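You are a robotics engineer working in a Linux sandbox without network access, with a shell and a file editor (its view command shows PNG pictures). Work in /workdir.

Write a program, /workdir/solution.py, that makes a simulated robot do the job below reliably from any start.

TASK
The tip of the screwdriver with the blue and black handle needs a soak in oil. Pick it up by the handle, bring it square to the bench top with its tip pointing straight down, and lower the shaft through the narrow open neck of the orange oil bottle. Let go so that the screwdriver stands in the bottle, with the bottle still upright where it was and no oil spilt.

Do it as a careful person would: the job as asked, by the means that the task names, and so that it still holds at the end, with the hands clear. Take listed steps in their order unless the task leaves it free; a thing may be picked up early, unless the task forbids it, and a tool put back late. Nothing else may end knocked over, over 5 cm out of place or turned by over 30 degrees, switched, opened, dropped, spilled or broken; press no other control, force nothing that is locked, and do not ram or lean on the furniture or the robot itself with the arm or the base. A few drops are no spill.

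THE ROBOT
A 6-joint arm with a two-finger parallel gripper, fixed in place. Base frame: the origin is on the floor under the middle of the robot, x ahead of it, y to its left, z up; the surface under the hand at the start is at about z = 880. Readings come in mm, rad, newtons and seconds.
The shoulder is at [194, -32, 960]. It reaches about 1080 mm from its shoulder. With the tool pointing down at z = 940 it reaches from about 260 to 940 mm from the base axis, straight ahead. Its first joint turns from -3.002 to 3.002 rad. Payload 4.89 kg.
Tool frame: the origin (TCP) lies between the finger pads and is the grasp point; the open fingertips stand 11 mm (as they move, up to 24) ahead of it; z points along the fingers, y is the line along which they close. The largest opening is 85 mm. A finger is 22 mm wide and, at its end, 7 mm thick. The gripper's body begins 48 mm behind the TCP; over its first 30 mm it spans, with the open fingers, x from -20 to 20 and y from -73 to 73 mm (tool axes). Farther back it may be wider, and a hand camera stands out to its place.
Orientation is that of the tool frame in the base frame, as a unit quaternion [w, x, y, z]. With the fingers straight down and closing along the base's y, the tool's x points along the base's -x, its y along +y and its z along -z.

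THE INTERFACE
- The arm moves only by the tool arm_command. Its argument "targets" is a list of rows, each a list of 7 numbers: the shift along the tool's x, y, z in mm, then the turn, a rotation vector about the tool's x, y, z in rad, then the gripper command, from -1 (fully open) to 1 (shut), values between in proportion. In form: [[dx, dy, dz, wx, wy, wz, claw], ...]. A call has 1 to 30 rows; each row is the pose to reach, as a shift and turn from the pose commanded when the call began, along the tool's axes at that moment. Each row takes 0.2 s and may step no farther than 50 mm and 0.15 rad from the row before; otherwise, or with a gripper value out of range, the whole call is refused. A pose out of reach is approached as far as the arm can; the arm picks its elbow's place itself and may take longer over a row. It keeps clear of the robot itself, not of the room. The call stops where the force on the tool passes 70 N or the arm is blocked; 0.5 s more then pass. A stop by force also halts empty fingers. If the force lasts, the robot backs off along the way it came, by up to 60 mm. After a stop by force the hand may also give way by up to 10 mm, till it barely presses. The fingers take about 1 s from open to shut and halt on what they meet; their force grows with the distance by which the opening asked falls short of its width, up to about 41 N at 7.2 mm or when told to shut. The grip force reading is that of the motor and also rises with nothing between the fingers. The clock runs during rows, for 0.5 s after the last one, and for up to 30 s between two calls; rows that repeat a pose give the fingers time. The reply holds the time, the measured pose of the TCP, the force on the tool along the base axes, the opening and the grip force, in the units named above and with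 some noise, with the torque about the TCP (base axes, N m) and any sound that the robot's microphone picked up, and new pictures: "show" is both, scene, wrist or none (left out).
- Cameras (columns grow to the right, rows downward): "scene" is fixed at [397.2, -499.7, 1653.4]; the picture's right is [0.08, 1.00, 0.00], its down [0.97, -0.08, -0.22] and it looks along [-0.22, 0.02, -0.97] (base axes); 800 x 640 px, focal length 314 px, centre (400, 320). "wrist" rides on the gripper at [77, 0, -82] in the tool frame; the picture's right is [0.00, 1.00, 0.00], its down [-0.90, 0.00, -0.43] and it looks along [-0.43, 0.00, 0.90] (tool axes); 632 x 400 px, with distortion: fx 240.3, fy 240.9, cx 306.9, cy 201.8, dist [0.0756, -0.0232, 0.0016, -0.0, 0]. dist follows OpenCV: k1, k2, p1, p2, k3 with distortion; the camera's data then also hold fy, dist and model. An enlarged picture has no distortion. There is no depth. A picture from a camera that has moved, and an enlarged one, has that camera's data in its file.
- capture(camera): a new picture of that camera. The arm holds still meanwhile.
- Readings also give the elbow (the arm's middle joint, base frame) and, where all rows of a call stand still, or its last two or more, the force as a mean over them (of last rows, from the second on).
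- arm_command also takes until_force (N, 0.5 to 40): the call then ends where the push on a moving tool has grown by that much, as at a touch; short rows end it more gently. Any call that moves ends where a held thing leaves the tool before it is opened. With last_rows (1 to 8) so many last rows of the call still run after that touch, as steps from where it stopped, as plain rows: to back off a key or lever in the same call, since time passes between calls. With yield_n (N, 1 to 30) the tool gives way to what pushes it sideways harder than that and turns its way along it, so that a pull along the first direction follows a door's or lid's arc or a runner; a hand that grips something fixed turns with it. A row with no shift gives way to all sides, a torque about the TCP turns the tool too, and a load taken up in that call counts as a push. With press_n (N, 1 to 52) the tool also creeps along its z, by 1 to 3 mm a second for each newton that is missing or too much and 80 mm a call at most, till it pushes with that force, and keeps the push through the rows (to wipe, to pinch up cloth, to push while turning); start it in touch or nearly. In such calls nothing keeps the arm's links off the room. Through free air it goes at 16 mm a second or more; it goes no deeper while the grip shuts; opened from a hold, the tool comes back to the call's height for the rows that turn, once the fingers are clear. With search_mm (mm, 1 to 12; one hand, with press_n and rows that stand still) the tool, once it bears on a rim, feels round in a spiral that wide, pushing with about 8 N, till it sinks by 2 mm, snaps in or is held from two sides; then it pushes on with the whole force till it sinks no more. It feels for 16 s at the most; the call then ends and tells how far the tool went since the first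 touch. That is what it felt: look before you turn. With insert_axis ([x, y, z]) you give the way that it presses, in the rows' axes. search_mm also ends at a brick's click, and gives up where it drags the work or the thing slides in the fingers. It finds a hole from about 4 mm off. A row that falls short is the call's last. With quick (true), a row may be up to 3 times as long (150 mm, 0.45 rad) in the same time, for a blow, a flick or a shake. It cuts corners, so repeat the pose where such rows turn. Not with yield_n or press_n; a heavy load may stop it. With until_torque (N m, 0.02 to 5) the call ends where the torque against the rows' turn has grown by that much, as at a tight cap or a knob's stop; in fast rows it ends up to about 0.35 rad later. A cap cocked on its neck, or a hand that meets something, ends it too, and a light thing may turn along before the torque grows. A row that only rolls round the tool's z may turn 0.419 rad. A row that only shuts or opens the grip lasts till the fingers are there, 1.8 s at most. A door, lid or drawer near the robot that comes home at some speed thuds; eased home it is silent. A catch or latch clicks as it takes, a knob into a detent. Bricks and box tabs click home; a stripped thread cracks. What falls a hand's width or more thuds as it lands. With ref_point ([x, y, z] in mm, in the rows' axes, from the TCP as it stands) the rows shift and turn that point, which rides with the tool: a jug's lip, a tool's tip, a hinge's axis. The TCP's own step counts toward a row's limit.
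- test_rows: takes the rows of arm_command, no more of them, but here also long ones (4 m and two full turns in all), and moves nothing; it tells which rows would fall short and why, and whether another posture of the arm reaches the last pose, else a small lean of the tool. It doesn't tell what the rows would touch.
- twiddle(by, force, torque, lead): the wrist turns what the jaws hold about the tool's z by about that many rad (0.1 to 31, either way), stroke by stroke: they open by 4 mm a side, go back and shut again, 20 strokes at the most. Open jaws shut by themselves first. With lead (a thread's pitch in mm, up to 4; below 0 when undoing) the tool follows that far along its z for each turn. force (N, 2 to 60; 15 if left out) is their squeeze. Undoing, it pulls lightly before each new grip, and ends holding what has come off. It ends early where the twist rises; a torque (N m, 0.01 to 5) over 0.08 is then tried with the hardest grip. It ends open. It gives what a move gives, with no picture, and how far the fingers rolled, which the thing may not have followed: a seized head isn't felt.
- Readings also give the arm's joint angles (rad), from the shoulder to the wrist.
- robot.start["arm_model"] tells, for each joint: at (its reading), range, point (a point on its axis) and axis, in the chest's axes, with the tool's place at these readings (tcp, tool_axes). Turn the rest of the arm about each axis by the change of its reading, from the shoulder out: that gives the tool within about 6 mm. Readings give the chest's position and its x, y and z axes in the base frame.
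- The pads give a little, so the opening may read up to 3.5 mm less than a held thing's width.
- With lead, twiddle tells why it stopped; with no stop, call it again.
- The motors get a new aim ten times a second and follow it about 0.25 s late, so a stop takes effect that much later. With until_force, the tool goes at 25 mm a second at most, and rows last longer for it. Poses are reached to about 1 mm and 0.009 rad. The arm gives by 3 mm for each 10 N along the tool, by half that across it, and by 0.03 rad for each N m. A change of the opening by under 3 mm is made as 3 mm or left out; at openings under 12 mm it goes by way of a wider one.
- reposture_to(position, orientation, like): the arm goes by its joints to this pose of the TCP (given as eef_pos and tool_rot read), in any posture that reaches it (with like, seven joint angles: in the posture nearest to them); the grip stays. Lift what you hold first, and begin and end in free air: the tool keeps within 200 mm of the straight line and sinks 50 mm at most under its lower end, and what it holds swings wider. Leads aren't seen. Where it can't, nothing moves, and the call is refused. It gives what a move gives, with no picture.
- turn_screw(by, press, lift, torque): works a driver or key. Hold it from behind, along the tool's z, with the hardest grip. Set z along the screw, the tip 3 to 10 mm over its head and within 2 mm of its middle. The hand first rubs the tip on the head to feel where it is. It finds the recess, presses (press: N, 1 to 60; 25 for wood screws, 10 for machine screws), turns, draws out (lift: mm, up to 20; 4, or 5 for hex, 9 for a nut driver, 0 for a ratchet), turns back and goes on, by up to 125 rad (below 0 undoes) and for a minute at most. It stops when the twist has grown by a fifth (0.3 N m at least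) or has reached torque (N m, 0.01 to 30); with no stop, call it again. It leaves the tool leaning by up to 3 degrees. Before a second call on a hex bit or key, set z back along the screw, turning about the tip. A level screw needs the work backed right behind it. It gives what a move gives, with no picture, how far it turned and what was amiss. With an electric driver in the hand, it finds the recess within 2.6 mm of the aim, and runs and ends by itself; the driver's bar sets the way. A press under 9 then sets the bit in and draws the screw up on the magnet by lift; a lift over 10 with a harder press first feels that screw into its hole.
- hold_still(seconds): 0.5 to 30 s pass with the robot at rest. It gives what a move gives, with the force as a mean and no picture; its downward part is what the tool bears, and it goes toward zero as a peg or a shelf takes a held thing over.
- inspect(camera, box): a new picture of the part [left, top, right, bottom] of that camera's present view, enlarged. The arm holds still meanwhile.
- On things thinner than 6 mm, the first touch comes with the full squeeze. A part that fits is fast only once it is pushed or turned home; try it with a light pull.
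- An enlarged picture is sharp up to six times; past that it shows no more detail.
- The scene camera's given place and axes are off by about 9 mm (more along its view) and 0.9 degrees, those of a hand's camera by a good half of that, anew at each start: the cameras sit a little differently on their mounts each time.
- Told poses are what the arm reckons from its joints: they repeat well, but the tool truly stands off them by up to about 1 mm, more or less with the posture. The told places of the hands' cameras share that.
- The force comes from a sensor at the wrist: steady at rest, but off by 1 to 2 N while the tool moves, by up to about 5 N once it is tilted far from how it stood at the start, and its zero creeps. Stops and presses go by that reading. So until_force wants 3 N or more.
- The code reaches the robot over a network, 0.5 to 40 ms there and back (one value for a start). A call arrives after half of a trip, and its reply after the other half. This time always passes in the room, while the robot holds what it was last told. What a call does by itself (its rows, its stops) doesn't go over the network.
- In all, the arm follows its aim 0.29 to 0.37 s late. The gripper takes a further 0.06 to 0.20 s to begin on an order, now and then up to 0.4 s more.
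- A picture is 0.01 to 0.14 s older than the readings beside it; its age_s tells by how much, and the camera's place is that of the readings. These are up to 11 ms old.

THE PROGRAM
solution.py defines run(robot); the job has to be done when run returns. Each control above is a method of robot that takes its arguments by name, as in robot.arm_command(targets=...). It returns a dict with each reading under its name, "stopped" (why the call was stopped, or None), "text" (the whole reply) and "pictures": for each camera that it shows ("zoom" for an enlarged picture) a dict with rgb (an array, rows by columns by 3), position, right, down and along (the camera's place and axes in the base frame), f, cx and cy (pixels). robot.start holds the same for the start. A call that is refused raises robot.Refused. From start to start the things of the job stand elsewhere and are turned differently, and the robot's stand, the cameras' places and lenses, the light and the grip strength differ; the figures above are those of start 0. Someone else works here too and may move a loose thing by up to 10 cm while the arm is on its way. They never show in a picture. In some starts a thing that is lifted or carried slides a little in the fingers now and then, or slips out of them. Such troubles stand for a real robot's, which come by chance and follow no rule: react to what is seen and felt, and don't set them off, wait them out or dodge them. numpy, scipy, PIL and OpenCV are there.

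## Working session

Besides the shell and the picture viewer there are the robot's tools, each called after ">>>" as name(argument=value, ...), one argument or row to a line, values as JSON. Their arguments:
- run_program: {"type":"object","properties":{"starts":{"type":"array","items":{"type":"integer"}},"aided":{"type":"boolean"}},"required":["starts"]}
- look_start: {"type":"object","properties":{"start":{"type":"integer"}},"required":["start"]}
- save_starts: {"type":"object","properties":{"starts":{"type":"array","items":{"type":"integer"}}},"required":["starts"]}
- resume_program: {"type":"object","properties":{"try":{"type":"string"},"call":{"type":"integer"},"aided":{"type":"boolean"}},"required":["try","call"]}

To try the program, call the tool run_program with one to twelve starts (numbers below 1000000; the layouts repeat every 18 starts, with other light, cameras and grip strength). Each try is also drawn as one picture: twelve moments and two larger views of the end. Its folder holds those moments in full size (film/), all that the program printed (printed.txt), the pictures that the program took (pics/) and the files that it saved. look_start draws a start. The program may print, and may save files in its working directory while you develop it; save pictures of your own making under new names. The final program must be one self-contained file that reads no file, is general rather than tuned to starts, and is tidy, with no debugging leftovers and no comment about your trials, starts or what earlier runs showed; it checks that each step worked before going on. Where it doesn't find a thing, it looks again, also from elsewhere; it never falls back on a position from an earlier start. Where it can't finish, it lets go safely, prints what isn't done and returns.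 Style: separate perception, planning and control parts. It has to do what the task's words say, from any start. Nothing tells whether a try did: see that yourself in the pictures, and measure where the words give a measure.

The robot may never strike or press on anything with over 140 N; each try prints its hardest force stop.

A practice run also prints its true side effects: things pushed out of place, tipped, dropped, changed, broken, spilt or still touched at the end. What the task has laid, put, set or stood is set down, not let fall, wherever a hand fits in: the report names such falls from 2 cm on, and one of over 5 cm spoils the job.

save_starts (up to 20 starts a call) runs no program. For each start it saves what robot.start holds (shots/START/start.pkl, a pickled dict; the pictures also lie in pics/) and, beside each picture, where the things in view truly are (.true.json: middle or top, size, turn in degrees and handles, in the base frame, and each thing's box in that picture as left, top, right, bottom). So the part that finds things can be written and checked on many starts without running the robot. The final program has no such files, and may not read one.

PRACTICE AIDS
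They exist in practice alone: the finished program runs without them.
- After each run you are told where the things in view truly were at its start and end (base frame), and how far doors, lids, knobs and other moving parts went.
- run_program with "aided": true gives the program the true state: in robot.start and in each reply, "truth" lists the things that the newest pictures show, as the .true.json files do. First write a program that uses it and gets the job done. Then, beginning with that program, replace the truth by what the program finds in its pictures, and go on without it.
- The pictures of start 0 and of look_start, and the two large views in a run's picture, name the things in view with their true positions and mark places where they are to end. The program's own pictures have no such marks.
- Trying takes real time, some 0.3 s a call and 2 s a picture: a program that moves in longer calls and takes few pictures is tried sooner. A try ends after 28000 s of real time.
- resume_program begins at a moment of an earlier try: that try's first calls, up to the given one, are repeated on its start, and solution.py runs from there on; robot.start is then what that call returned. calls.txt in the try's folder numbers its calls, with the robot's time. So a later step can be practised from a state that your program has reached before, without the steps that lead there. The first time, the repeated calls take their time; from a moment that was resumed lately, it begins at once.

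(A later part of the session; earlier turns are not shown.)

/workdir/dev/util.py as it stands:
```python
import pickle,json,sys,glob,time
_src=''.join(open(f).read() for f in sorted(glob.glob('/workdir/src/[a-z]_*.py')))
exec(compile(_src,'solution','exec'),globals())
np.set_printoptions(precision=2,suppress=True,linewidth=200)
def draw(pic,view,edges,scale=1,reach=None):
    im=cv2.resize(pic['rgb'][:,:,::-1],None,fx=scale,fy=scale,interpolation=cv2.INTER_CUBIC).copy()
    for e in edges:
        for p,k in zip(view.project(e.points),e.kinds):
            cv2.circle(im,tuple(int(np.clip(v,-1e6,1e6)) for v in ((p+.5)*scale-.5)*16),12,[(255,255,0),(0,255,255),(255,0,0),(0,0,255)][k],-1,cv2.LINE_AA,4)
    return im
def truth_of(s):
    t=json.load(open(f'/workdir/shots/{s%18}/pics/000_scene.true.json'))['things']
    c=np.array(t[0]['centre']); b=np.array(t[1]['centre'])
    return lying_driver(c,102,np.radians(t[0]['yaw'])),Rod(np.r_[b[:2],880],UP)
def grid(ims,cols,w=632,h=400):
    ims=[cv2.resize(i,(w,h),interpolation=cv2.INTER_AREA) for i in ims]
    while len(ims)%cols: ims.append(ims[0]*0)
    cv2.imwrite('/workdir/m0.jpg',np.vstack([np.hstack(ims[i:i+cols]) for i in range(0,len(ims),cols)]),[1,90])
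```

>>> run_program(
  starts=[1,2,5,8,9,10],
  aided=true,
)

```text
start 1: the program ran to its end; ended at 59 s after 48 calls; force stops 0; side effects: none; picture: runs/012_start1/film.png
truly, at the start (base frame, mm): cross screwdriver middle [61.0, -574.0, 895.0], turned 137.0 degrees; oil bottle middle [427.0, -253.0, 927.0], turned 151.0 degrees; vice jaw middle [779.0, 310.0, 950.0], slid to -0.0 (shut 0.0, open 80.0); vice screw bar middle [726.0, 363.0, 926.0], turned to -0.0 degrees (shut 0.0, open 200.0); 4 mm hex key middle [701.0, -73.0, 882.0], turned 125.0 degrees; 5 mm hex key middle [653.0, -111.0, 883.0], turned 125.0 degrees
truly, at the end (base frame, mm): cross screwdriver middle [430.0, -249.0, 986.0], turned -125.0 degrees; oil bottle middle [427.0, -253.0, 927.0], turned 150.0 degrees; nozzle cap middle [651.0, -269.0, 899.0], turned -45.0 degrees; spares bin middle [592.0, -521.0, 942.0], turned -135.0 degrees; 6 mm hex key middle [606.0, -150.0, 883.0], turned 125.0 degrees; safety goggles middle [224.0, -691.0, 917.0], turned -135.0 degrees; 5 mm hex key middle [653.0, -111.0, 883.0], turned 125.0 degrees; tape measure middle [479.0, -691.0, 913.0], turned -125.0 degrees
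truly, parts that move: vice jaw slides from 0 (shut) to 80 (open) mm: -0 at the start, -0 to -0 on the way, -0 at the end; vice screw bar turns from 0 (shut) to 200 (open) degrees: -0 at the start, -0 to -0 on the way, -0 at the end
6 Starting over: no route is in reach.
59 The screwdriver stands in the bottle.

start 2: the program ran to its end; ended at 111 s after 91 calls; force stops 0; side effects: none; picture: runs/012_start2/film.png
truly, at the start (base frame, mm): cross screwdriver middle [373.0, -224.0, 895.0], turned 132.0 degrees; oil bottle middle [588.0, 69.0, 927.0], turned -72.0 degrees; 6 mm hex key middle [701.0, -3.0, 883.0], turned 125.0 degrees; nozzle cap middle [651.0, -268.0, 899.0], turned -45.0 degrees
truly, at the end (base frame, mm): cross screwdriver middle [586.0, 56.0, 985.0], turned 73.0 degrees; oil bottle middle [588.0, 69.0, 927.0], turned -72.0 degrees; 6 mm hex key middle [701.0, -3.0, 883.0], turned 125.0 degrees; 5 mm hex key middle [748.0, 36.0, 883.0], turned 125.0 degrees; 4 mm hex key middle [796.0, 75.0, 882.0], turned 125.0 degrees; nozzle cap middle [651.0, -268.0, 899.0], turned -45.0 degrees; bench grinder wheels middle [974.0, -82.0, 1005.0], turned to 0.0 degrees (shut 0.0, open 180.0); vice jaw middle [779.0, 310.0, 950.0], slid to -0.0 (shut 0.0, open 80.0); vice screw bar middle [726.0, 363.0, 926.0], turned to -0.0 degrees (shut 0.0, open 200.0); oil can middle [804.0, -365.0, 973.0], turned -105.0 degrees
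truly, parts that move: bench grinder wheels turns from 0 (shut) to 180 (open) degrees: 0 at the start, 0 to 0 on the way, 0 at the end; vice jaw slides from 0 (shut) to 80 (open) mm: -0 at the start, -0 to -0 on the way, -0 at the end; vice screw bar turns from 0 (shut) to 200 (open) degrees: -0 at the start, -0 to -0 on the way, -0 at the end
60 Starting over: the screwdriver slipped out of the fingers.
111 The screwdriver stands in the bottle.

start 5: the program ran to its end; ended at 30 s after 44 calls; force stops 0; side effects: none; picture: runs/012_start5/film.png
truly, at the start (base frame, mm): cross screwdriver middle [101.0, -507.0, 895.0], turned 39.0 degrees; oil bottle middle [591.0, -329.0, 927.0], turned -98.0 degrees
truly, at the end (base frame, mm): cross screwdriver middle [101.0, -507.0, 895.0], turned 39.0 degrees; oil bottle middle [591.0, -329.0, 927.0], turned -98.0 degrees
6 Starting over: no route is in reach.
13 Starting over: no route is in reach.
21 Starting over: no route is in reach.
28 Starting over: no route is in reach.
30 Not done: the screwdriver doesn't stand in the bottle; too many attempts failed.

start 8: the program ran to its end; ended at 10 s after 16 calls; force stops 0; side effects: none; picture: runs/012_start8/film.png
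truly, at the start (base frame, mm): cross screwdriver middle [304.0, -385.0, 895.0], turned 26.0 degrees; oil bottle middle [734.0, -155.0, 927.0], turned 134.0 degrees; nozzle cap middle [651.0, -268.0, 899.0], turned -45.0 degrees; spares bin middle [592.0, -521.0, 942.0], turned -135.0 degrees; 6 mm hex key middle [685.0, -19.0, 883.0], turned 125.0 degrees; oil can middle [804.0, -365.0, 973.0], turned -105.0 degrees
truly, at the end (base frame, mm): cross screwdriver middle [304.0, -385.0, 895.0], turned 26.0 degrees; oil bottle middle [734.0, -155.0, 927.0], turned 134.0 degrees; nozzle cap middle [651.0, -268.0, 899.0], turned -45.0 degrees
0 Starting over: no route is in reach.
3 Starting over: no route is in reach.
5 Starting over: no route is in reach.
7 Starting over: no route is in reach.
10 Not done: the screwdriver doesn't stand in the bottle; too many attempts failed.

start 9: the program ran to its end; ended at 79 s after 63 calls; force stops 0; side effects: none; picture: runs/012_start9/film.png
truly, at the start (base frame, mm): cross screwdriver middle [172.0, -500.0, 895.0], turned 84.0 degrees; oil bottle middle [500.0, -228.0, 927.0], turned -12.0 degrees; spares bin middle [592.0, -592.0, 942.0], turned -135.0 degrees; safety goggles middle [224.0, -761.0, 917.0], turned -135.0 degrees; nozzle cap middle [651.0, -339.0, 899.0], turned -45.0 degrees
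truly, at the end (base frame, mm): cross screwdriver middle [510.0, -221.0, 986.0], turned 171.0 degrees; oil bottle middle [500.0, -228.0, 927.0], turned -12.0 degrees; nozzle cap middle [651.0, -339.0, 899.0], turned -45.0 degrees; 6 mm hex key middle [702.0, -72.0, 883.0], turned 125.0 degrees; 5 mm hex key middle [749.0, -33.0, 883.0], turned 125.0 degrees; 4 mm hex key middle [797.0, 5.0, 882.0], turned 125.0 degrees; bench grinder switch middle [920.0, -100.0, 908.0], turned to -7.0 degrees (shut -7.0, open 7.0); oil can middle [804.0, -436.0, 973.0], turned -105.0 degrees; bench grinder wheels middle [974.0, -153.0, 1005.0], turned to 0.0 degrees (shut 0.0, open 180.0); spares bin middle [592.0, -592.0, 942.0], turned -135.0 degrees; bench grinder cord middle [944.0, -393.0, 919.0]
truly, parts that move: bench grinder switch turns from -7 (shut) to 7 (open) degrees: -7 at the start, -7 to -7 on the way, -7 at the end; bench grinder wheels turns from 0 (shut) to 180 (open) degrees: 0 at the start, 0 to 0 on the way, 0 at the end
79 The screwdriver stands in the bottle.

start 10: the program ran to its end; ended at 48 s after 34 calls; force stops 0; side effects: none; picture: runs/012_start10/film.png
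truly, at the start (base frame, mm): cross screwdriver middle [318.0, -426.0, 895.0], turned 76.0 degrees; oil bottle middle [634.0, -140.0, 927.0], turned -117.0 degrees
truly, at the end (base frame, mm): cross screwdriver middle [632.0, -143.0, 986.0], turned -127.0 degrees; oil bottle middle [634.0, -140.0, 927.0], turned -117.0 degrees; nozzle cap middle [651.0, -339.0, 899.0], turned -45.0 degrees; 6 mm hex key middle [716.0, -59.0, 883.0], turned 125.0 degrees; 5 mm hex key middle [763.0, -20.0, 883.0], turned 125.0 degrees; oil can middle [804.0, -436.0, 973.0], turned -105.0 degrees; left workbench drawer middle [728.0, -130.0, 741.0], slid to 0.0 (shut 0.0, open 385.0); 4 mm hex key middle [810.0, 19.0, 882.0], turned 125.0 degrees; bench grinder switch middle [920.0, -100.0, 908.0], turned to -7.0 degrees (shut -7.0, open 7.0); bench grinder wheels middle [974.0, -153.0, 1005.0], turned to 0.0 degrees (shut 0.0, open 180.0); spares bin middle [592.0, -592.0, 942.0], turned -135.0 degrees; bench grinder plug middle [925.0, -472.0, 1080.0], turned -135.0 degrees; bench grinder cord middle [944.0, -393.0, 919.0]
truly, parts that move: right workbench drawer slides from 0 (shut) to 385 (open) mm: 0 at the start, 0 to 0 on the way, 0 at the end; bench grinder wheels turns from 0 (shut) to 180 (open) degrees: 0 at the start, 0 to 0 on the way, 0 at the end; bench grinder switch turns from -7 (shut) to 7 (open) degrees: -7 at the start, -7 to -7 on the way, -7 at the end; left workbench drawer slides from 0 (shut) to 385 (open) mm: 0 at the start, 0 to 0 on the way, 0 at the end; vice jaw slides from 0 (shut) to 80 (open) mm: -0 at the start, -0 to -0 on the way, -0 at the end
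48 The screwdriver stands in the bottle.
```

```bash
cd /workdir && python dev/maps.py 012_start1:-1 012_start2:0 012_start2:2 012_start9:0 012_start9:-1 012_start10:-1; for s in 1 5 8; do echo == $s; head -8 runs/012_start$s/notes.txt | cut -c1-250; done; cut -c1-200 runs/012_start2/notes.txt | grep -v "rows=1 "
```

```text
== 1
survey
   #4 t=3.4 rows=10 [420.0, -264.3, 1309.4] open 85.0 F [-0.8, -0.4, -0.3]  
   #8 t=6.3 rows=11 [288.8, -516.0, 1310.9] open 85.0 F [0.4, -0.1, -1.5]  
PRINT Starting over: no route is in reach.
clear_hand
   #11 t=7.3 rows=1 [288.9, -516.0, 1310.9] open 85.0 F [0.4, 0.2, -1.3]  
   #12 t=8.3 rows=1 [288.9, -516.0, 1310.9] open 85.0 F [0.1, -0.2, -1.4]  
survey
== 5
survey
   #4 t=2.8 rows=8 [587.9, -330.2, 1309.9] open 85.1 F [0.2, 0.2, -0.5]  
   #8 t=5.5 rows=10 [359.5, -490.7, 1311.5] open 85.1 F [-0.4, 0.6, -0.2]  
   test_rows would fall short: row 17, 18, 19 (row 17: the arm would meet the robot's body; short by 3.0 mm and 0.017 rad; no clear posture reaches the last pose from here; it does with the tool turned by [0.035, 0.262, 0.035] rad about the base axes
PRINT Starting over: no route is in reach.
clear_hand
   #12 t=6.4 rows=1 [359.8, -490.6, 1311.4] open 85.1 F [-0.1, 0.7, 0.0]  
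   #13 t=7.3 rows=1 [359.8, -490.6, 1311.4] open 85.1 F [-0.3, 0.7, -0.1]  
== 8
survey
PRINT Starting over: no route is in reach.
clear_hand
   #3 t=1.8 rows=3 [512.3, -228.0, 1310.3] open 85.1 F [-0.6, -0.1, 0.1]  
   #4 t=2.6 rows=1 [512.5, -228.2, 1310.0] open 85.1 F [-0.5, -0.3, 0.0]  
survey
PRINT Starting over: no route is in reach.
clear_hand
survey
   #4 t=3.0 rows=9 [590.6, 67.0, 1309.5] open 85.2 F [0.6, 0.6, -0.1]  
   #8 t=5.6 rows=9 [570.3, -117.2, 1310.3] open 85.2 F [0.3, 0.8, 0.4]  
   #12 t=8.4 rows=10 [412.1, -268.0, 1310.1] open 85.2 F [0.3, -0.1, 0.1]  
 take_in mount [-2.3  2.6  1.5] [0.1 0.4 0.4] driver (array([ 411.1, -266.7,  894.4]), 131) ([[410.0, -266.0, 895.0]], 132.0, 0) bottle [589.2  69.  879.4] [588.0, 69.0, 927.0]
approach
 pick (-12, 62, 10, True, False) 0.08s
   #18 t=14.1 rows=9 [412.7, -266.6, 1035.6] open 62.4 F [0.3, 0.2, 0.2]  
 take_in mount [-2.1  3.1 -0.8] [0.2 0.4 0.4] driver (array([ 411.2, -267.4,  894.2]), 131) ([[410.0, -266.0, 895.0]], 132.0, 0) bottle None [588.0, 69.0, 927.0]
 pick (-12, 62, 10, True, False) 0.08s
grasp
   #22 t=16.3 rows=4 [410.5, -266.8, 945.9] open 62.4 F [0.3, -0.3, 0.0]  
   #24 t=19.9 rows=16 [410.0, -267.6, 900.1] open 62.4 F [0.8, 0.0, 1.0] stopped in row 15: the force on the tool changed by as much as was ask 
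   #27 t=22.8 rows=2 [411.6, -267.8, 905.6] open 33.6 F [0.4, -0.4, 0.1]  
lay_down
  routes_to_free_spot 8 (array([ 411.6, -267.8,  930.6,   -0.9,   -0.2]), array([ 411.6, -307.8,  930.8,    5.9,   -0.2]), 'zmax', np.float64(931.0)) 0.07s
   #29 t=24.5 rows=5 [411.5, -307.7, 930.4] open 33.2 F [0.3, 0.6, -1.0]  
   #31 t=27.4 rows=12 [411.6, -307.7, 905.5] open 33.2 F [0.6, 0.2, 1.4] stopped in row 11: the force on the tool changed by as much as was ask 
clear_hand
   #35 t=33.2 rows=9 [411.9, -305.6, 1310.0] open 62.0 F [0.2, 0.6, -0.7]  
survey
   #40 t=37.8 rows=10 [576.1, 64.1, 1309.9] open 85.2 F [0.4, 0.2, 0.0]  
   #44 t=40.6 rows=10 [576.3, -128.7, 1310.3] open 85.2 F [0.6, 0.8, -0.5]  
   #48 t=43.3 rows=10 [415.9, -319.9, 1310.6] open 85.2 F [0.0, 0.0, -0.3]  
 take_in mount [-2.5  3.2 -1. ] [0.2 0.5 0.3] driver (array([ 411.1, -308.5,  894.7]), 161) ([[410.0, -308.0, 895.0]], 161.0, 0) bottle [588.7  68.5 879.5] [588.0, 69.0, 927.0]
approach
 pick (15, 62, 10, False, True) 0.03s
   #54 t=49.5 rows=14 [411.0, -308.5, 1036.4] open 62.0 F [0.5, -0.2, -0.2]  
 take_in mount [-2.5  3.2 -1. ] [0.2 0.5 0.3] driver (array([ 410.3, -309. ,  894.7]), 161) ([[410.0, -308.0, 895.0]], 161.0, 0) bottle None [588.0, 69.0, 927.0]
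 pick (15, 62, 10, False, True) 0.03s
grasp
   #58 t=51.5 rows=4 [410.1, -308.0, 945.4] open 62.0 F [0.7, -0.1, 0.3]  
   #60 t=55.2 rows=16 [410.2, -309.5, 900.6] open 62.0 F [0.9, -0.1, 0.9] stopped in row 16: the force on the tool changed by as much as was ask 
   #63 t=58.0 rows=2 [409.6, -308.6, 906.0] open 33.2 F [0.9, 0.1, 0.3]  
  routes_to_bottle 8 (array([ 409.6, -308.6,  931. ,   -3.5,    0.3]), array([ 590.1,   57.2, 1155.9,    4.8,   -1.2]), 'zmax', np.float64(1156.0)) 0.02s
   #65 t=60.2 rows=21 [605.5, -229.5, 969.4] open 0.0 F [0.3, 0.3, 0.4] stopped in row 8: the held thing left the tool; the commanded pose is  
PRINT Starting over: the screwdriver slipped out of the fingers.
clear_hand
   #66 t=62.5 rows=8 [605.3, -229.4, 1310.0] open 0.0 F [0.3, 0.4, -0.3]  
survey
   #71 t=70.9 rows=26 [576.4, 64.3, 1310.4] open 85.2 F [0.3, 0.7, 0.2]  
   #75 t=73.6 rows=9 [639.9, -128.6, 1310.0] open 85.2 F [0.2, 0.6, 0.0]  
   #79 t=76.2 rows=9 [543.9, -287.7, 1310.8] open 85.2 F [0.3, 0.4, 0.0]  
 take_in mount [-2.5  3.2 -1. ] [0.2 0.5 0.3] driver (array([ 535.8, -276.2,  894.7]), -175) ([[534.0, -275.0, 895.0]], -174.0, 0) bottle [589.9  70.  879.4] [588.0, 69.0, 927.0]
approach
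 pick (15, 62, 10, False, True) 0.03s
   #85 t=82.0 rows=13 [536.0, -275.6, 1036.0] open 62.4 F [0.6, 0.4, 0.0]  
 take_in mount [-2.5  3.2 -1. ] [0.2 0.5 0.3] driver (array([ 534.8, -276.7,  894.6]), -175) ([[534.0, -275.0, 895.0]], -174.0, 0) bottle None [588.0, 69.0, 927.0]
 pick (15, 62, 10, False, True) 0.03s
grasp
   #89 t=84.1 rows=4 [533.7, -276.5, 945.7] open 62.4 F [0.6, 0.4, 0.3]  
   #91 t=87.8 rows=16 [534.1, -276.9, 900.5] open 62.4 F [0.5, 0.6, 0.8] stopped in row 16: the force on the tool changed by as much as was ask 
   #94 t=90.4 rows=2 [534.5, -276.5, 905.7] open 33.2 F [0.4, 0.0, -0.5]  
  routes_to_bottle 8 (array([ 534.5, -276.5,  936.7,   -3. ,    0.3]), array([ 589.9,   58.9, 1156.3,    4.7,   -1.2]), 'zmax', np.float64(1156.0)) 0.02s
   #96 t=94.4 rows=16 [590.6, 59.4, 1156.3] open 31.6 F [0.3, -3.4, -1.6]  
insert
     fit_held_driver 0.65
     fit_bottle_past_driver 0.82
 sight True held [ 3.9  0.8 10.4] [20.3 -0.6] (array([ 3.5, -0.6, 11.1]), 89) tip-mouth [ 1.6  6.3 24.2] tilt 1.5 bottle [588.7  68.1 880. ] [588.0, 69.0, 927.0] 0.14s
     fit_held_driver 0.66
     fit_bottle_past_driver 0.8
 sight True held [ 3.9  0.7 10.2] [20.6 -0.7] (array([ 3.1, -0.7, 10.7]), 88) tip-mouth [-0.4  0.7 23.5] tilt 0.5 bottle [588.3  68.4 880. ] [588.0, 69.0, 927.0] 0.14s
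lower_in
   #103 t=101.7 rows=30 [587.7, 57.8, 1043.6] open 31.6 F [-0.1, -2.6, -0.3] stopped in row 27: the force on the tool changed by as much as was ask 
  lower_in True
let_go
   #109 t=109.7 rows=8 [586.7, -26.5, 1075.6] open 85.2 F [-0.1, -2.5, -1.0]  
     fit_standing_driver 0.84
     fit_bottle_past_driver 0.8
  stands_in_bottle True
PRINT The screwdriver stands in the bottle.
```

View /workdir/m0.jpg

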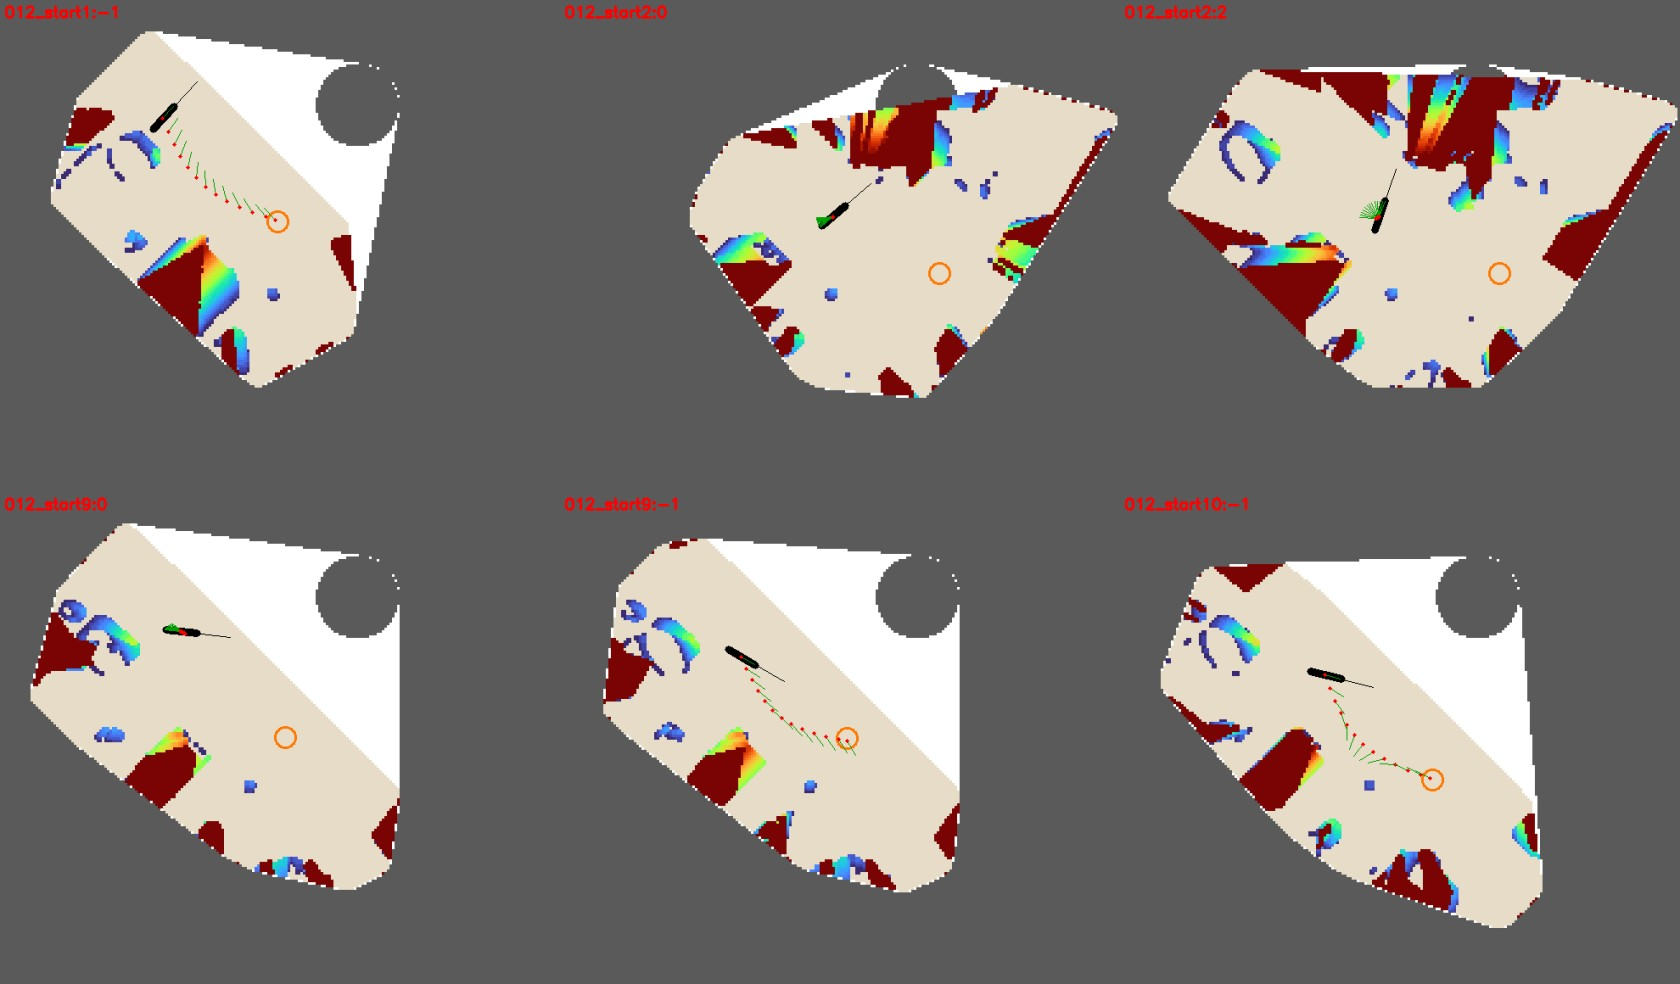

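```bash
cd /workdir; ls; ls dev runs | head -80; wc -l src/*; cat dev/build.sh; cat dev/wrap.py
```

```text
__pycache__
dev
m0.jpg
m1.jpg
m2.jpg
pics
runs
shots
solution.py
src
start0
summ.py
dev:
base.py
build.sh
cal.pkl
cal0.pkl
col.py
ex1.py
ex2.py
ex3.py
ex4.py
ex5.py
handprof.py
k1.py
kin.py
maps.py
mont.py
room.py
sdprof.py
t1.py
t10.py
t11.py
t12.py
t2.py
t3.py
t4.py
t5.py
t6.py
t7.py
t8.py
t9.py
util.py
wrap.py

runs:
002_start0
003_start0
004_start0
004_start7
005_start0
006_start0
006_start1
006_start2
006_start3
006_start4
006_start5
006_start6
006_start7
007_start2
007_start5
007_start6
008_start0
008_start20
008_start23
008_start24
008_start4
008_start7
010_start0
010_start3
011_start1
011_start2
011_start4
011_start5
011_start6
011_start7
011_start8
011_start9
012_start1
012_start10
012_start2
012_start5
012_start8
012_start9
  115 src/a_common.py
  250 src/b_vision.py
  298 src/c_find.py
  295 src/d_plan.py
  338 src/e_control.py
 1296 total
#!/bin/bash
cd /workdir; cat src/[a-z]_*.py > solution.py
[ "$1" = dev ] && cat dev/wrap.py >> solution.py
python -m py_compile solution.py && wc -l solution.py


# ---------------- development tracing ----------------
import pickle, time, traceback, builtins
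np.set_printoptions(precision=1, suppress=True, linewidth=200)
_notes = open('notes.txt', 'w'); _log = []; _state = {'t': 0, 'truth': {}, 'depth': 0}
def note(*a): _notes.write(' '.join(map(str, a)) + '\n'); _notes.flush()
def print(*a): note('PRINT', *a); builtins.print(round(_state['t']), *[str(x)[:110] for x in a])
class _Spy:
    def __init__(s, r): s._r = r; s.start = r.start; s.Refused = r.Refused
    def __getattr__(s, name):
        def call(**kw):
            r = getattr(s._r, name)(**kw); _log.append((name, kw, r)); _state['t'] = r.get('t', _state['t'])
            for t in r.get('truth') or []: _state['truth'][t['name']] = t
            if name == 'arm_command':
                note(f"   #{len(_log)} t={r['t']} rows={len(kw['targets'])}", r['eef_pos'], 'open', r['opening'], 'F', r['force'], (r['stopped'] or '')[:70], 'THUD' if 'thud' in r['text'] else '')
            if name == 'test_rows' and r.get('would fall short'): note('   test_rows', r['text'][:250])
            return r
        return call
def _trace(cls, name):
    f = getattr(cls, name)
    def g(self, *a, **k):
        t0 = time.process_time()
        if name in ('survey', 'approach', 'grasp', 'insert', 'lay_down', 'let_go', 'clear_hand', 'lower_in'): note(name)
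        r = f(self, *a, **k); T = _state['truth']; sd, b = T.get('cross screwdriver'), T.get('oil bottle')
        if name == 'take_in':
            note(' take_in mount', self.mount.error[:3], np.degrees(self.mount.error[3:]), 'driver', r[0] and (r[0].at(45.5), round(np.degrees(yaw_of(r[0].axis)))), sd and (sd['handles'], sd['yaw'], sd['tilt']), 'bottle', r[1] and r[1].origin, b and b['centre'])
            _log.append(('map', {}, dict(height=self.planner.heights.height.astype('i2'), inset=self.planner.heights.inset.astype('i2'), driver=self.driver and vars(self.driver), bottle=self.bottle and vars(self.bottle))))
        if name == 'pick': note(' pick', r and (round(np.degrees(r[0].lean)), r[0].opening, r[0].margin, r[0].backward, r[1]), f'{time.process_time()-t0:.2f}s')
        if name.startswith('routes_to') and _state.get('job') and _state['job'].held: note(' ', name, len(r), r and (r[0][0], r[0][-1], 'zmax', r[0][:, 2].max().round()), f'{time.process_time()-t0:.2f}s')
        if name == 'travel': _log.append(('route', {}, a[0][0]))
        if name == 'sight_mouth':
            d = self.held.in_base(self.arm.tool); tr = ''
            if sd:
                c = np.array(sd['centre'], float); h = np.array(sd['handles'][0]); tr = (Rod(h, unit(c - h)).in_tool(self.arm.tool).origin, sd['tilt'])
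            note(' sight', r, 'held', self.held.at(45.5), np.degrees([np.arctan2(self.held.axis[2], -self.held.axis[0]), self.held.axis[1]]), tr, 'tip-mouth', d.at(204.) - self.bottle.at(94.), 'tilt', np.degrees(np.arccos(-d.axis[2])).round(1), 'bottle', self.bottle.origin, b and b['centre'], f'{time.process_time()-t0:.2f}s')
        if name in ('lower_in', 'stands_in_bottle'): note(' ', name, r)
        return r
    setattr(cls, name, g)
for _n in 'survey approach grasp insert lay_down let_go clear_hand take_in travel sight_mouth lower_in stands_in_bottle'.split(): _trace(Job, _n)
for _n in 'pick routes_to_bottle routes_to_free_spot'.split(): _trace(Planner, _n)
def _wrapfit(name):
    f = globals()[name]
    def g(*a, **k):
        r = f(*a, **k); note('    ', name, round(float(r[1]), 2)); return r
    globals()[name] = g
for _n in ('fit_held_driver', 'fit_bottle_past_driver', 'fit_standing_driver'): _wrapfit(_n)
_init = Job.__init__
def _init2(self, robot): _init(self, robot); _state['job'] = self
Job.__init__ = _init2
_run = run
def run(robot):
    try: _run(_Spy(robot))
    except Exception: note(traceback.format_exc()); builtins.print(traceback.format_exc()[-600:])
    finally: pickle.dump((robot.start, _log), open('trace.pkl', 'wb'))
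```

```bash
cd /workdir; cat src/a_common.py src/b_vision.py
```

```text
"""Stand the blue and black screwdriver, tip down, in the orange oil bottle.

The hand takes the handle from above with its camera on the butt side, so that one
picture later shows both the shaft and the bottle's mouth. Lengths are in mm, angles
in rad, and places in the base frame unless a name says otherwise.
"""
import itertools
from dataclasses import dataclass

import cv2
import numpy as np
from scipy import ndimage
from scipy.optimize import least_squares
from scipy.spatial.distance import cdist
from scipy.spatial.transform import Rotation, Slerp

# ======================================================================================
# Shapes and geometry
# ======================================================================================

UP = np.array([0.0, 0.0, 1.0])
BENCH_Z = 880.0

# Outlines as (place along the axis, radius): the screwdriver from its butt, the bottle
# from its foot.
DRIVER_PROFILE = [(0, 0), (0.3, 5.6), (1.5, 10.3), (4, 13.9), (8, 16.2), (14, 16.7), (44, 16.5),
                  (54, 15.8), (62, 14.8), (70, 13.3), (78.5, 11.7), (84, 11.3), (89, 11.5),
                  (95, 12), (99, 11.4), (101.7, 9.3), (102.8, 6.1), (103.1, 3), (103.6, 2.9),
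                  (199.5, 2.9), (203.7, 0.9), (204, 0)]
DRIVER_LENGTH = 204.0
BLACK_GRIP = (15.3, 78.1)        # the handle is blue before and after this stretch
HANDLE_LENGTH = 103.1
BLACK_TIP = 189.0
BALANCE_POINT = 70.0
REST_PITCH = np.radians(3.4)     # lying on the bench, the tip hangs a little
REST_BUTT_HEIGHT = 18.0

BOTTLE_PROFILE = [(0, 0), (0.1, 26), (1.5, 29.5), (5, 31.7), (10, 32), (52, 32), (60, 31),
                  (68, 27.8), (75, 22), (80, 15.5), (82, 13.4), (93.8, 13.2), (94, 12)]
BOTTLE_HEIGHT = 94.0
BOTTLE_RADIUS = 32.0
MOUTH_RADIUS = 12.0
NECK_BOTTOM = 82.0
BOTTLE_FLOOR = 4.0


def unit(v):
    return v / np.linalg.norm(v, axis=-1, keepdims=True)


def turn(rotation_vector):
    return Rotation.from_rotvec(rotation_vector).as_matrix()


def turn_vector(matrix):
    return Rotation.from_matrix(matrix).as_rotvec()


def heading(yaw):
    """Level unit vector(s) at the given angle(s) from the base's x."""
    return np.stack([np.cos(yaw), np.sin(yaw), np.zeros_like(yaw)], axis=-1)


def yaw_of(v):
    return np.arctan2(v[..., 1], v[..., 0])


def wrap(angle):
    return (angle + np.pi) % (2 * np.pi) - np.pi


def level_distance(a, b):
    return np.linalg.norm((np.asarray(a) - b)[..., :2], axis=-1)


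@dataclass
class Pose:
    """Place and axes (as columns) of the tool; both may be stacks of poses."""
    place: np.ndarray
    axes: np.ndarray

    def to_base(self, points):
        return self.place[..., None, :] + points @ np.swapaxes(self.axes, -1, -2)

    def shifted(self, shift):
        return Pose(self.place + shift, self.axes)

    def __getitem__(self, index):
        return Pose(self.place[index], self.axes[index])


@dataclass
class Rod:
    """A round thing: the screwdriver from butt to tip, or the bottle from foot to mouth."""
    origin: np.ndarray
    axis: np.ndarray

    def at(self, along):
        return self.origin + np.multiply.outer(along, self.axis)

    def in_tool(self, tool):
        return Rod(tool.axes.T @ (self.origin - tool.place), tool.axes.T @ self.axis)

    def in_base(self, tool):
        return Rod(tool.place + tool.axes @ self.origin, tool.axes @ self.axis)


def lying_driver(point, along, yaw):
    """The screwdriver at rest on the bench, with its point `along` over `point`."""
    axis = heading(yaw) * np.cos(REST_PITCH) - UP * np.sin(REST_PITCH)
    butt = point - np.asarray(along)[..., None] * axis
    butt[..., 2] = BENCH_Z + REST_BUTT_HEIGHT
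    return Rod(butt, axis)


# ======================================================================================
# Perception: cameras and outline fitting
# ======================================================================================

WOOD = (0.22, 0.3, 4.8)                  # log red/green, log green/blue, log brightness
BLUE, DARK, ORANGE, SHINY = range(4)     # what tells the inside of an edge from its outside


class View:
    """One picture with its camera, as maps of log colour ratios and log brightness."""

    def __init__(self, picture, shift=np.zeros(3), twist=np.zeros(3)):
        self.place = np.asarray(picture["position"], float) + shift
        self.axes = unit(np.array([picture[k] for k in ("right", "down", "along")])) @ turn(twist).T
        self.focal = np.array([picture["f"], picture.get("fy", picture["f"])])
        self.centre = np.array([picture["cx"], picture["cy"]]) - 0.5
        self.distortion = np.asarray(picture.get("dist", np.zeros(5)), float)
        self.size = np.array(picture["rgb"].shape[1::-1])
        logs = np.log(cv2.GaussianBlur(picture["rgb"].astype(np.float32), (0, 0), 0.7) + 6)
        red, yellow = logs[..., 0] - logs[..., 1], logs[..., 1] - logs[..., 2]
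        self.light = logs.mean(axis=2)
        # The bench's wood serves as a grey card against the camera's colour cast.
        wood = (abs(red - WOOD[0]) < 0.15) & (abs(yellow - WOOD[1]) < 0.2) & (self.light > 4.2)
        found = [np.median(m[wood]) for m in (red, yellow, self.light)] if wood.mean() > 0.04 else WOOD
        self.red, self.yellow, self.light = (
            m + np.float32(want - got) for m, want, got in zip((red, yellow, self.light), WOOD, found))
        self.warm = self.red + self.yellow

    def depth(self, points):
        return (points - self.place) @ self.axes[2]

    def project(self, points):
        local = (points - self.place) @ self.axes.T
        flat = local[..., :2] / np.maximum(local[..., 2:], 1.0)
        k1, k2, p1, p2 = self.distortion[:4]
        x, y = flat[..., 0], flat[..., 1]
        r2 = np.minimum(x * x + y * y, 3.0)
        gain = 1 + k1 * r2 + k2 * r2 * r2
        bent = np.stack([x * gain + 2 * p1 * x * y + p2 * (r2 + 2 * x * x),
                         y * gain + p1 * (r2 + 2 * y * y) + 2 * p2 * x * y], axis=-1)
        return bent * self.focal + self.centre

    def shows(self, points, border=0):
        pixels = self.project(points)
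        within = (pixels >= border) & (pixels <= self.size - 1 - border)
        return within.all(axis=-1) & (self.depth(points) > 10)

    def rays(self, pixels):
        bent = (pixels - self.centre) / self.focal
        flat = cv2.undistortPoints(bent[:, None], np.eye(3), self.distortion)[:, 0]
        return flat @ self.axes[:2] + self.axes[2]

    def point_at_height(self, pixel, z):
        """Where the pixel's ray comes down to the height z, or None if it doesn't."""
        ray = self.rays(pixel[None])[0]
        if ray[2] > -0.05:
            return None
        return self.place + ray * (z - self.place[2]) / ray[2]

    def read(self, image, pixels):
        return ndimage.map_coordinates(image, [pixels[..., 1], pixels[..., 0]],
                                       output=np.float32, order=1, mode="nearest")

    def box_around(self, points, margin):
        """A box for `inspect` round the points, of this picture's proportions."""
        pixels = self.project(points)
        low, high = pixels.min(axis=0) - margin, pixels.max(axis=0) + margin
        extent = self.size * np.clip(((high - low) / self.size).max(), 1 / 6, 1.0)
        corner = np.clip((low + high - extent) / 2, 0, self.size - extent)
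        return [int(v) for v in (*corner, *(corner + extent))]

    def edge_image(self, kind):
        """An image that is higher on the inner side of an edge of that kind."""
        if kind == BLUE:
            return np.clip(-self.warm, -0.45, 0.5)
        if kind == ORANGE:
            return np.clip(self.yellow, 0.1, 1.0)
        return -self.light


@dataclass
class Edges:
    """Points on a thing's outline, with outward normals across the line of sight."""
    points: np.ndarray
    normals: np.ndarray
    kinds: np.ndarray
    spreads: np.ndarray      # how far the real shape may stray from the model

    def __getitem__(self, index):
        return Edges(*(part[index] for part in vars(self).values()))

    def __add__(self, other):
        return Edges(*map(np.concatenate, zip(vars(self).values(), vars(other).values())))


def make_edges(points, normals, kind, spread):
    count = len(points)
    return Edges(points, normals, np.broadcast_to(kind, count), np.broadcast_to(spread, count))


class Lathe:
    """The outline that a shape of revolution shows to a camera."""

    def __init__(self, profile):
        corners = np.array(profile, float)
        self.along, self.radius = corners.T
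        length = np.r_[0, np.cumsum(np.linalg.norm(np.diff(corners, axis=0), axis=1))]
        steps = np.arange(0, length[-1], 0.25)
        curve = np.stack([np.interp(steps, length, c) for c in corners.T], axis=1)
        self.curve = ndimage.gaussian_filter1d(curve, 3, axis=0, mode="nearest")
        tangent = unit(np.gradient(self.curve, axis=0))
        self.normal = np.stack([-tangent[:, 1], tangent[:, 0]], axis=1)

    def radius_at(self, along):
        return np.interp(along, self.along, self.radius, left=0, right=0)

    @staticmethod
    def spokes(rod, eye, angles):
        """Unit vectors across the axis; angle 0 faces the eye."""
        side = unit(np.cross(rod.axis, eye - rod.origin))
        return np.outer(np.cos(angles), np.cross(side, rod.axis)) + np.outer(np.sin(angles), side)

    def hides(self, rod, eye, points):
        """Whether the shape stands between the eye and each point."""
        probes = points[:, None] + unit(eye - points)[:, None] * np.arange(2, 122, 3.0)[:, None]
        along = (probes - rod.origin) @ rod.axis
        off_axis = np.linalg.norm(probes - rod.at(along), axis=-1)
        return (off_axis < self.radius_at(along) - 0.3).any(axis=1)

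    def silhouette(self, rod, eye):
        """Visible points where the line of sight grazes: points, normals, places along."""
        eye_along = (eye - rod.origin) @ rod.axis
        eye_off = np.linalg.norm(eye - rod.at(eye_along)) + 1e-6
        along, radius = self.curve.T
        facing = (self.normal[:, 1] * radius + self.normal[:, 0] * (along - eye_along)) / eye_off
        cosine = facing / np.maximum(self.normal[:, 1], 1e-6)
        # Walk the grazing line in even steps, whether it runs along the axis or round it.
        angle = np.arccos(np.clip(cosine, -1, 1))
        step = np.hypot(np.diff(angle) * radius[1:], 0.25 * (np.abs(cosine[1:]) < 1))
        walked = np.r_[0, np.cumsum(step + 1e-9)]
        marks = np.arange(0.5, walked[-1], 1.5)
        angle, along, radius, n_along, n_out = (
            np.tile(np.interp(marks, walked, v), 2) for v in (angle, along, radius, *self.normal.T))
        spokes = self.spokes(rod, eye, angle * np.repeat([1, -1], len(marks)))
        points = rod.at(along) + radius[:, None] * spokes
        normals = n_along[:, None] * rod.axis + n_out[:, None] * spokes
        seen = ~self.hides(rod, eye, points)
        return points[seen], normals[seen], along[seen]

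    def ring(self, rod, eye, along, radius, outward):
        """A circle round the axis; `outward` is (along the axis, away from it)."""
        spokes = self.spokes(rod, eye, np.arange(0, 2 * np.pi, 1.5 / radius))
        points = rod.at(along) + radius * spokes
        normals = unit(np.cross(np.cross(rod.axis, spokes), points - eye))
        sense = np.sum(normals * (outward[0] * rod.axis + outward[1] * spokes), axis=1)
        return points, normals * np.sign(sense)[:, None], spokes


DRIVER = Lathe(DRIVER_PROFILE)
BOTTLE = Lathe(BOTTLE_PROFILE)


def driver_edges(rod, eye):
    points, normals, along = DRIVER.silhouette(rod, eye)
    stretch = np.searchsorted([*BLACK_GRIP, HANDLE_LENGTH, BLACK_TIP], along)
    kinds = np.array([BLUE, DARK, BLUE, SHINY, DARK])[stretch]
    edges = make_edges(points, normals, kinds, np.array([0.9, 0.9, 0.4, 0.8, 0.3])[stretch])
    for place, sense in zip(BLACK_GRIP, (1, -1)):
        radius = DRIVER.radius_at(place)
        points, normals, spokes = DRIVER.ring(rod, eye, place, radius, (sense, 0))
        seen = (np.sum(spokes * unit(eye - points), axis=1) > 0.2) & ~DRIVER.hides(rod, eye, points)
        edges += make_edges(points[seen], normals[seen], BLUE, 1.2)
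    return edges


def bottle_edges(rod, eye):
    """The body's silhouette, and the dark opening that both ends of the neck leave free."""
    points, normals, along = BOTTLE.silhouette(rod, eye)
    clear = ~BOTTLE.hides(rod, 2 * points.mean(axis=0) - eye, points + 1.5 * normals)
    edges = make_edges(points, normals, ORANGE, 0.6)[clear | (along < NECK_BOTTOM - 8)]
    for place, other in ((BOTTLE_HEIGHT, NECK_BOTTOM), (NECK_BOTTOM, BOTTLE_HEIGHT)):
        points, normals, _ = BOTTLE.ring(rod, eye, place, MOUTH_RADIUS, (0, 1))
        rays = points - eye
        crossing = points + rays * ((other - place) / (rays @ rod.axis))[:, None]
        free = np.linalg.norm(crossing - rod.at(other), axis=1) < MOUTH_RADIUS
        edges += make_edges(points[free], -normals[free], ORANGE, 0.4)
    return edges


def find_edges(view, edges, reach):
    """Search `reach` mm to both sides of each outline point for the picture's own edge.

    Returns the offsets in mm along the normals, and how distinct each edge is (0 to 1).
    """
    pixels = view.project(edges.points)
    across = unit(edges.normals @ view.axes[:2].T)
    per_mm = np.sum((view.project(edges.points + 0.1 * edges.normals) - pixels) * across, axis=1) * 10
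    offsets = np.linspace(-reach, reach, 25)
    gap = np.maximum(1.0, per_mm * reach / 12)[:, None, None] * across[:, None]
    line = pixels[:, None] + (offsets * per_mm[:, None])[..., None] * across[:, None]
    sideways = (0.5 * per_mm[:, None] * across[:, ::-1] * [1, -1])[:, None]
    drop = np.zeros(line.shape[:2])
    for kind in np.unique(edges.kinds):
        rows, image = edges.kinds == kind, view.edge_image(kind)
        for side in (-1, 0, 1):
            spots = (line + side * sideways)[rows]
            drop[rows] += view.read(image, spots - gap[rows]) - view.read(image, spots + gap[rows])
        if kind == SHINY:
            drop[rows] = np.abs(drop[rows])
    drop /= 3
    best = np.argmax((drop * (1 - 0.4 * (offsets / reach) ** 2))[:, 1:-1], axis=1) + 1
    before, peak, after = (drop[np.arange(len(best)), best + k] for k in (-1, 0, 1))
    refine = np.clip((after - before) / (2 * np.maximum(2 * peak - before - after, 1e-6)), -1, 1)
    return offsets[best] + refine * reach / 12, np.clip((peak - 0.04) / 0.12, 0, 1)


def fit_outline(view, outline, rod, pivot, freedom, reaches, frame=np.eye(3)):
    """Move `rod` until its outline lies on the picture's edges.

    `freedom` holds the likely shifts along and turns about the axes of `frame`, the turns
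    being about the rod's point `pivot`. Returns the rod and the share of its outline that
    the picture bears out.
    """
    motion, start, support = np.zeros(6), rod, 0.0
    centre = start.at(pivot)
    for reach in reaches:
        edges = outline(rod, view.place)
        edges = edges[view.shows(edges.points, border=2)]
        if len(edges.points) < 15:
            return rod, 0.0
        offsets, distinct = find_edges(view, edges, reach)
        spreads = np.hypot(edges.spreads, 0.4 * view.depth(edges.points) / view.focal[0])
        levers = np.cross(edges.points - rod.at(pivot), edges.normals)
        slopes = np.hstack([edges.normals @ frame, levers @ frame])
        stiffness = np.diag(8.0 / np.square(freedom))    # neighbouring points share their errors
        step = np.zeros(6)
        for scale in (reach / 2, reach / 4, reach / 6, 0):
            misses = offsets - slopes @ step
            weights = distinct / (spreads ** 2 + scale ** 2)
            weights /= (1 + misses ** 2 / (4 * spreads ** 2 + scale ** 2)) ** 2
            step = np.linalg.solve((slopes.T * weights) @ slopes + stiffness,
                                   (slopes.T * weights) @ offsets - stiffness @ motion)
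        motion += step
        axis = turn(frame @ motion[3:]) @ start.axis
        rod = Rod(centre + frame @ motion[:3] - pivot * axis, axis)
        matt = edges.kinds != SHINY
        support = np.mean((distinct * (np.abs(misses) < 2 * spreads))[matt]) if matt.any() else 0.0
    return rod, support
```

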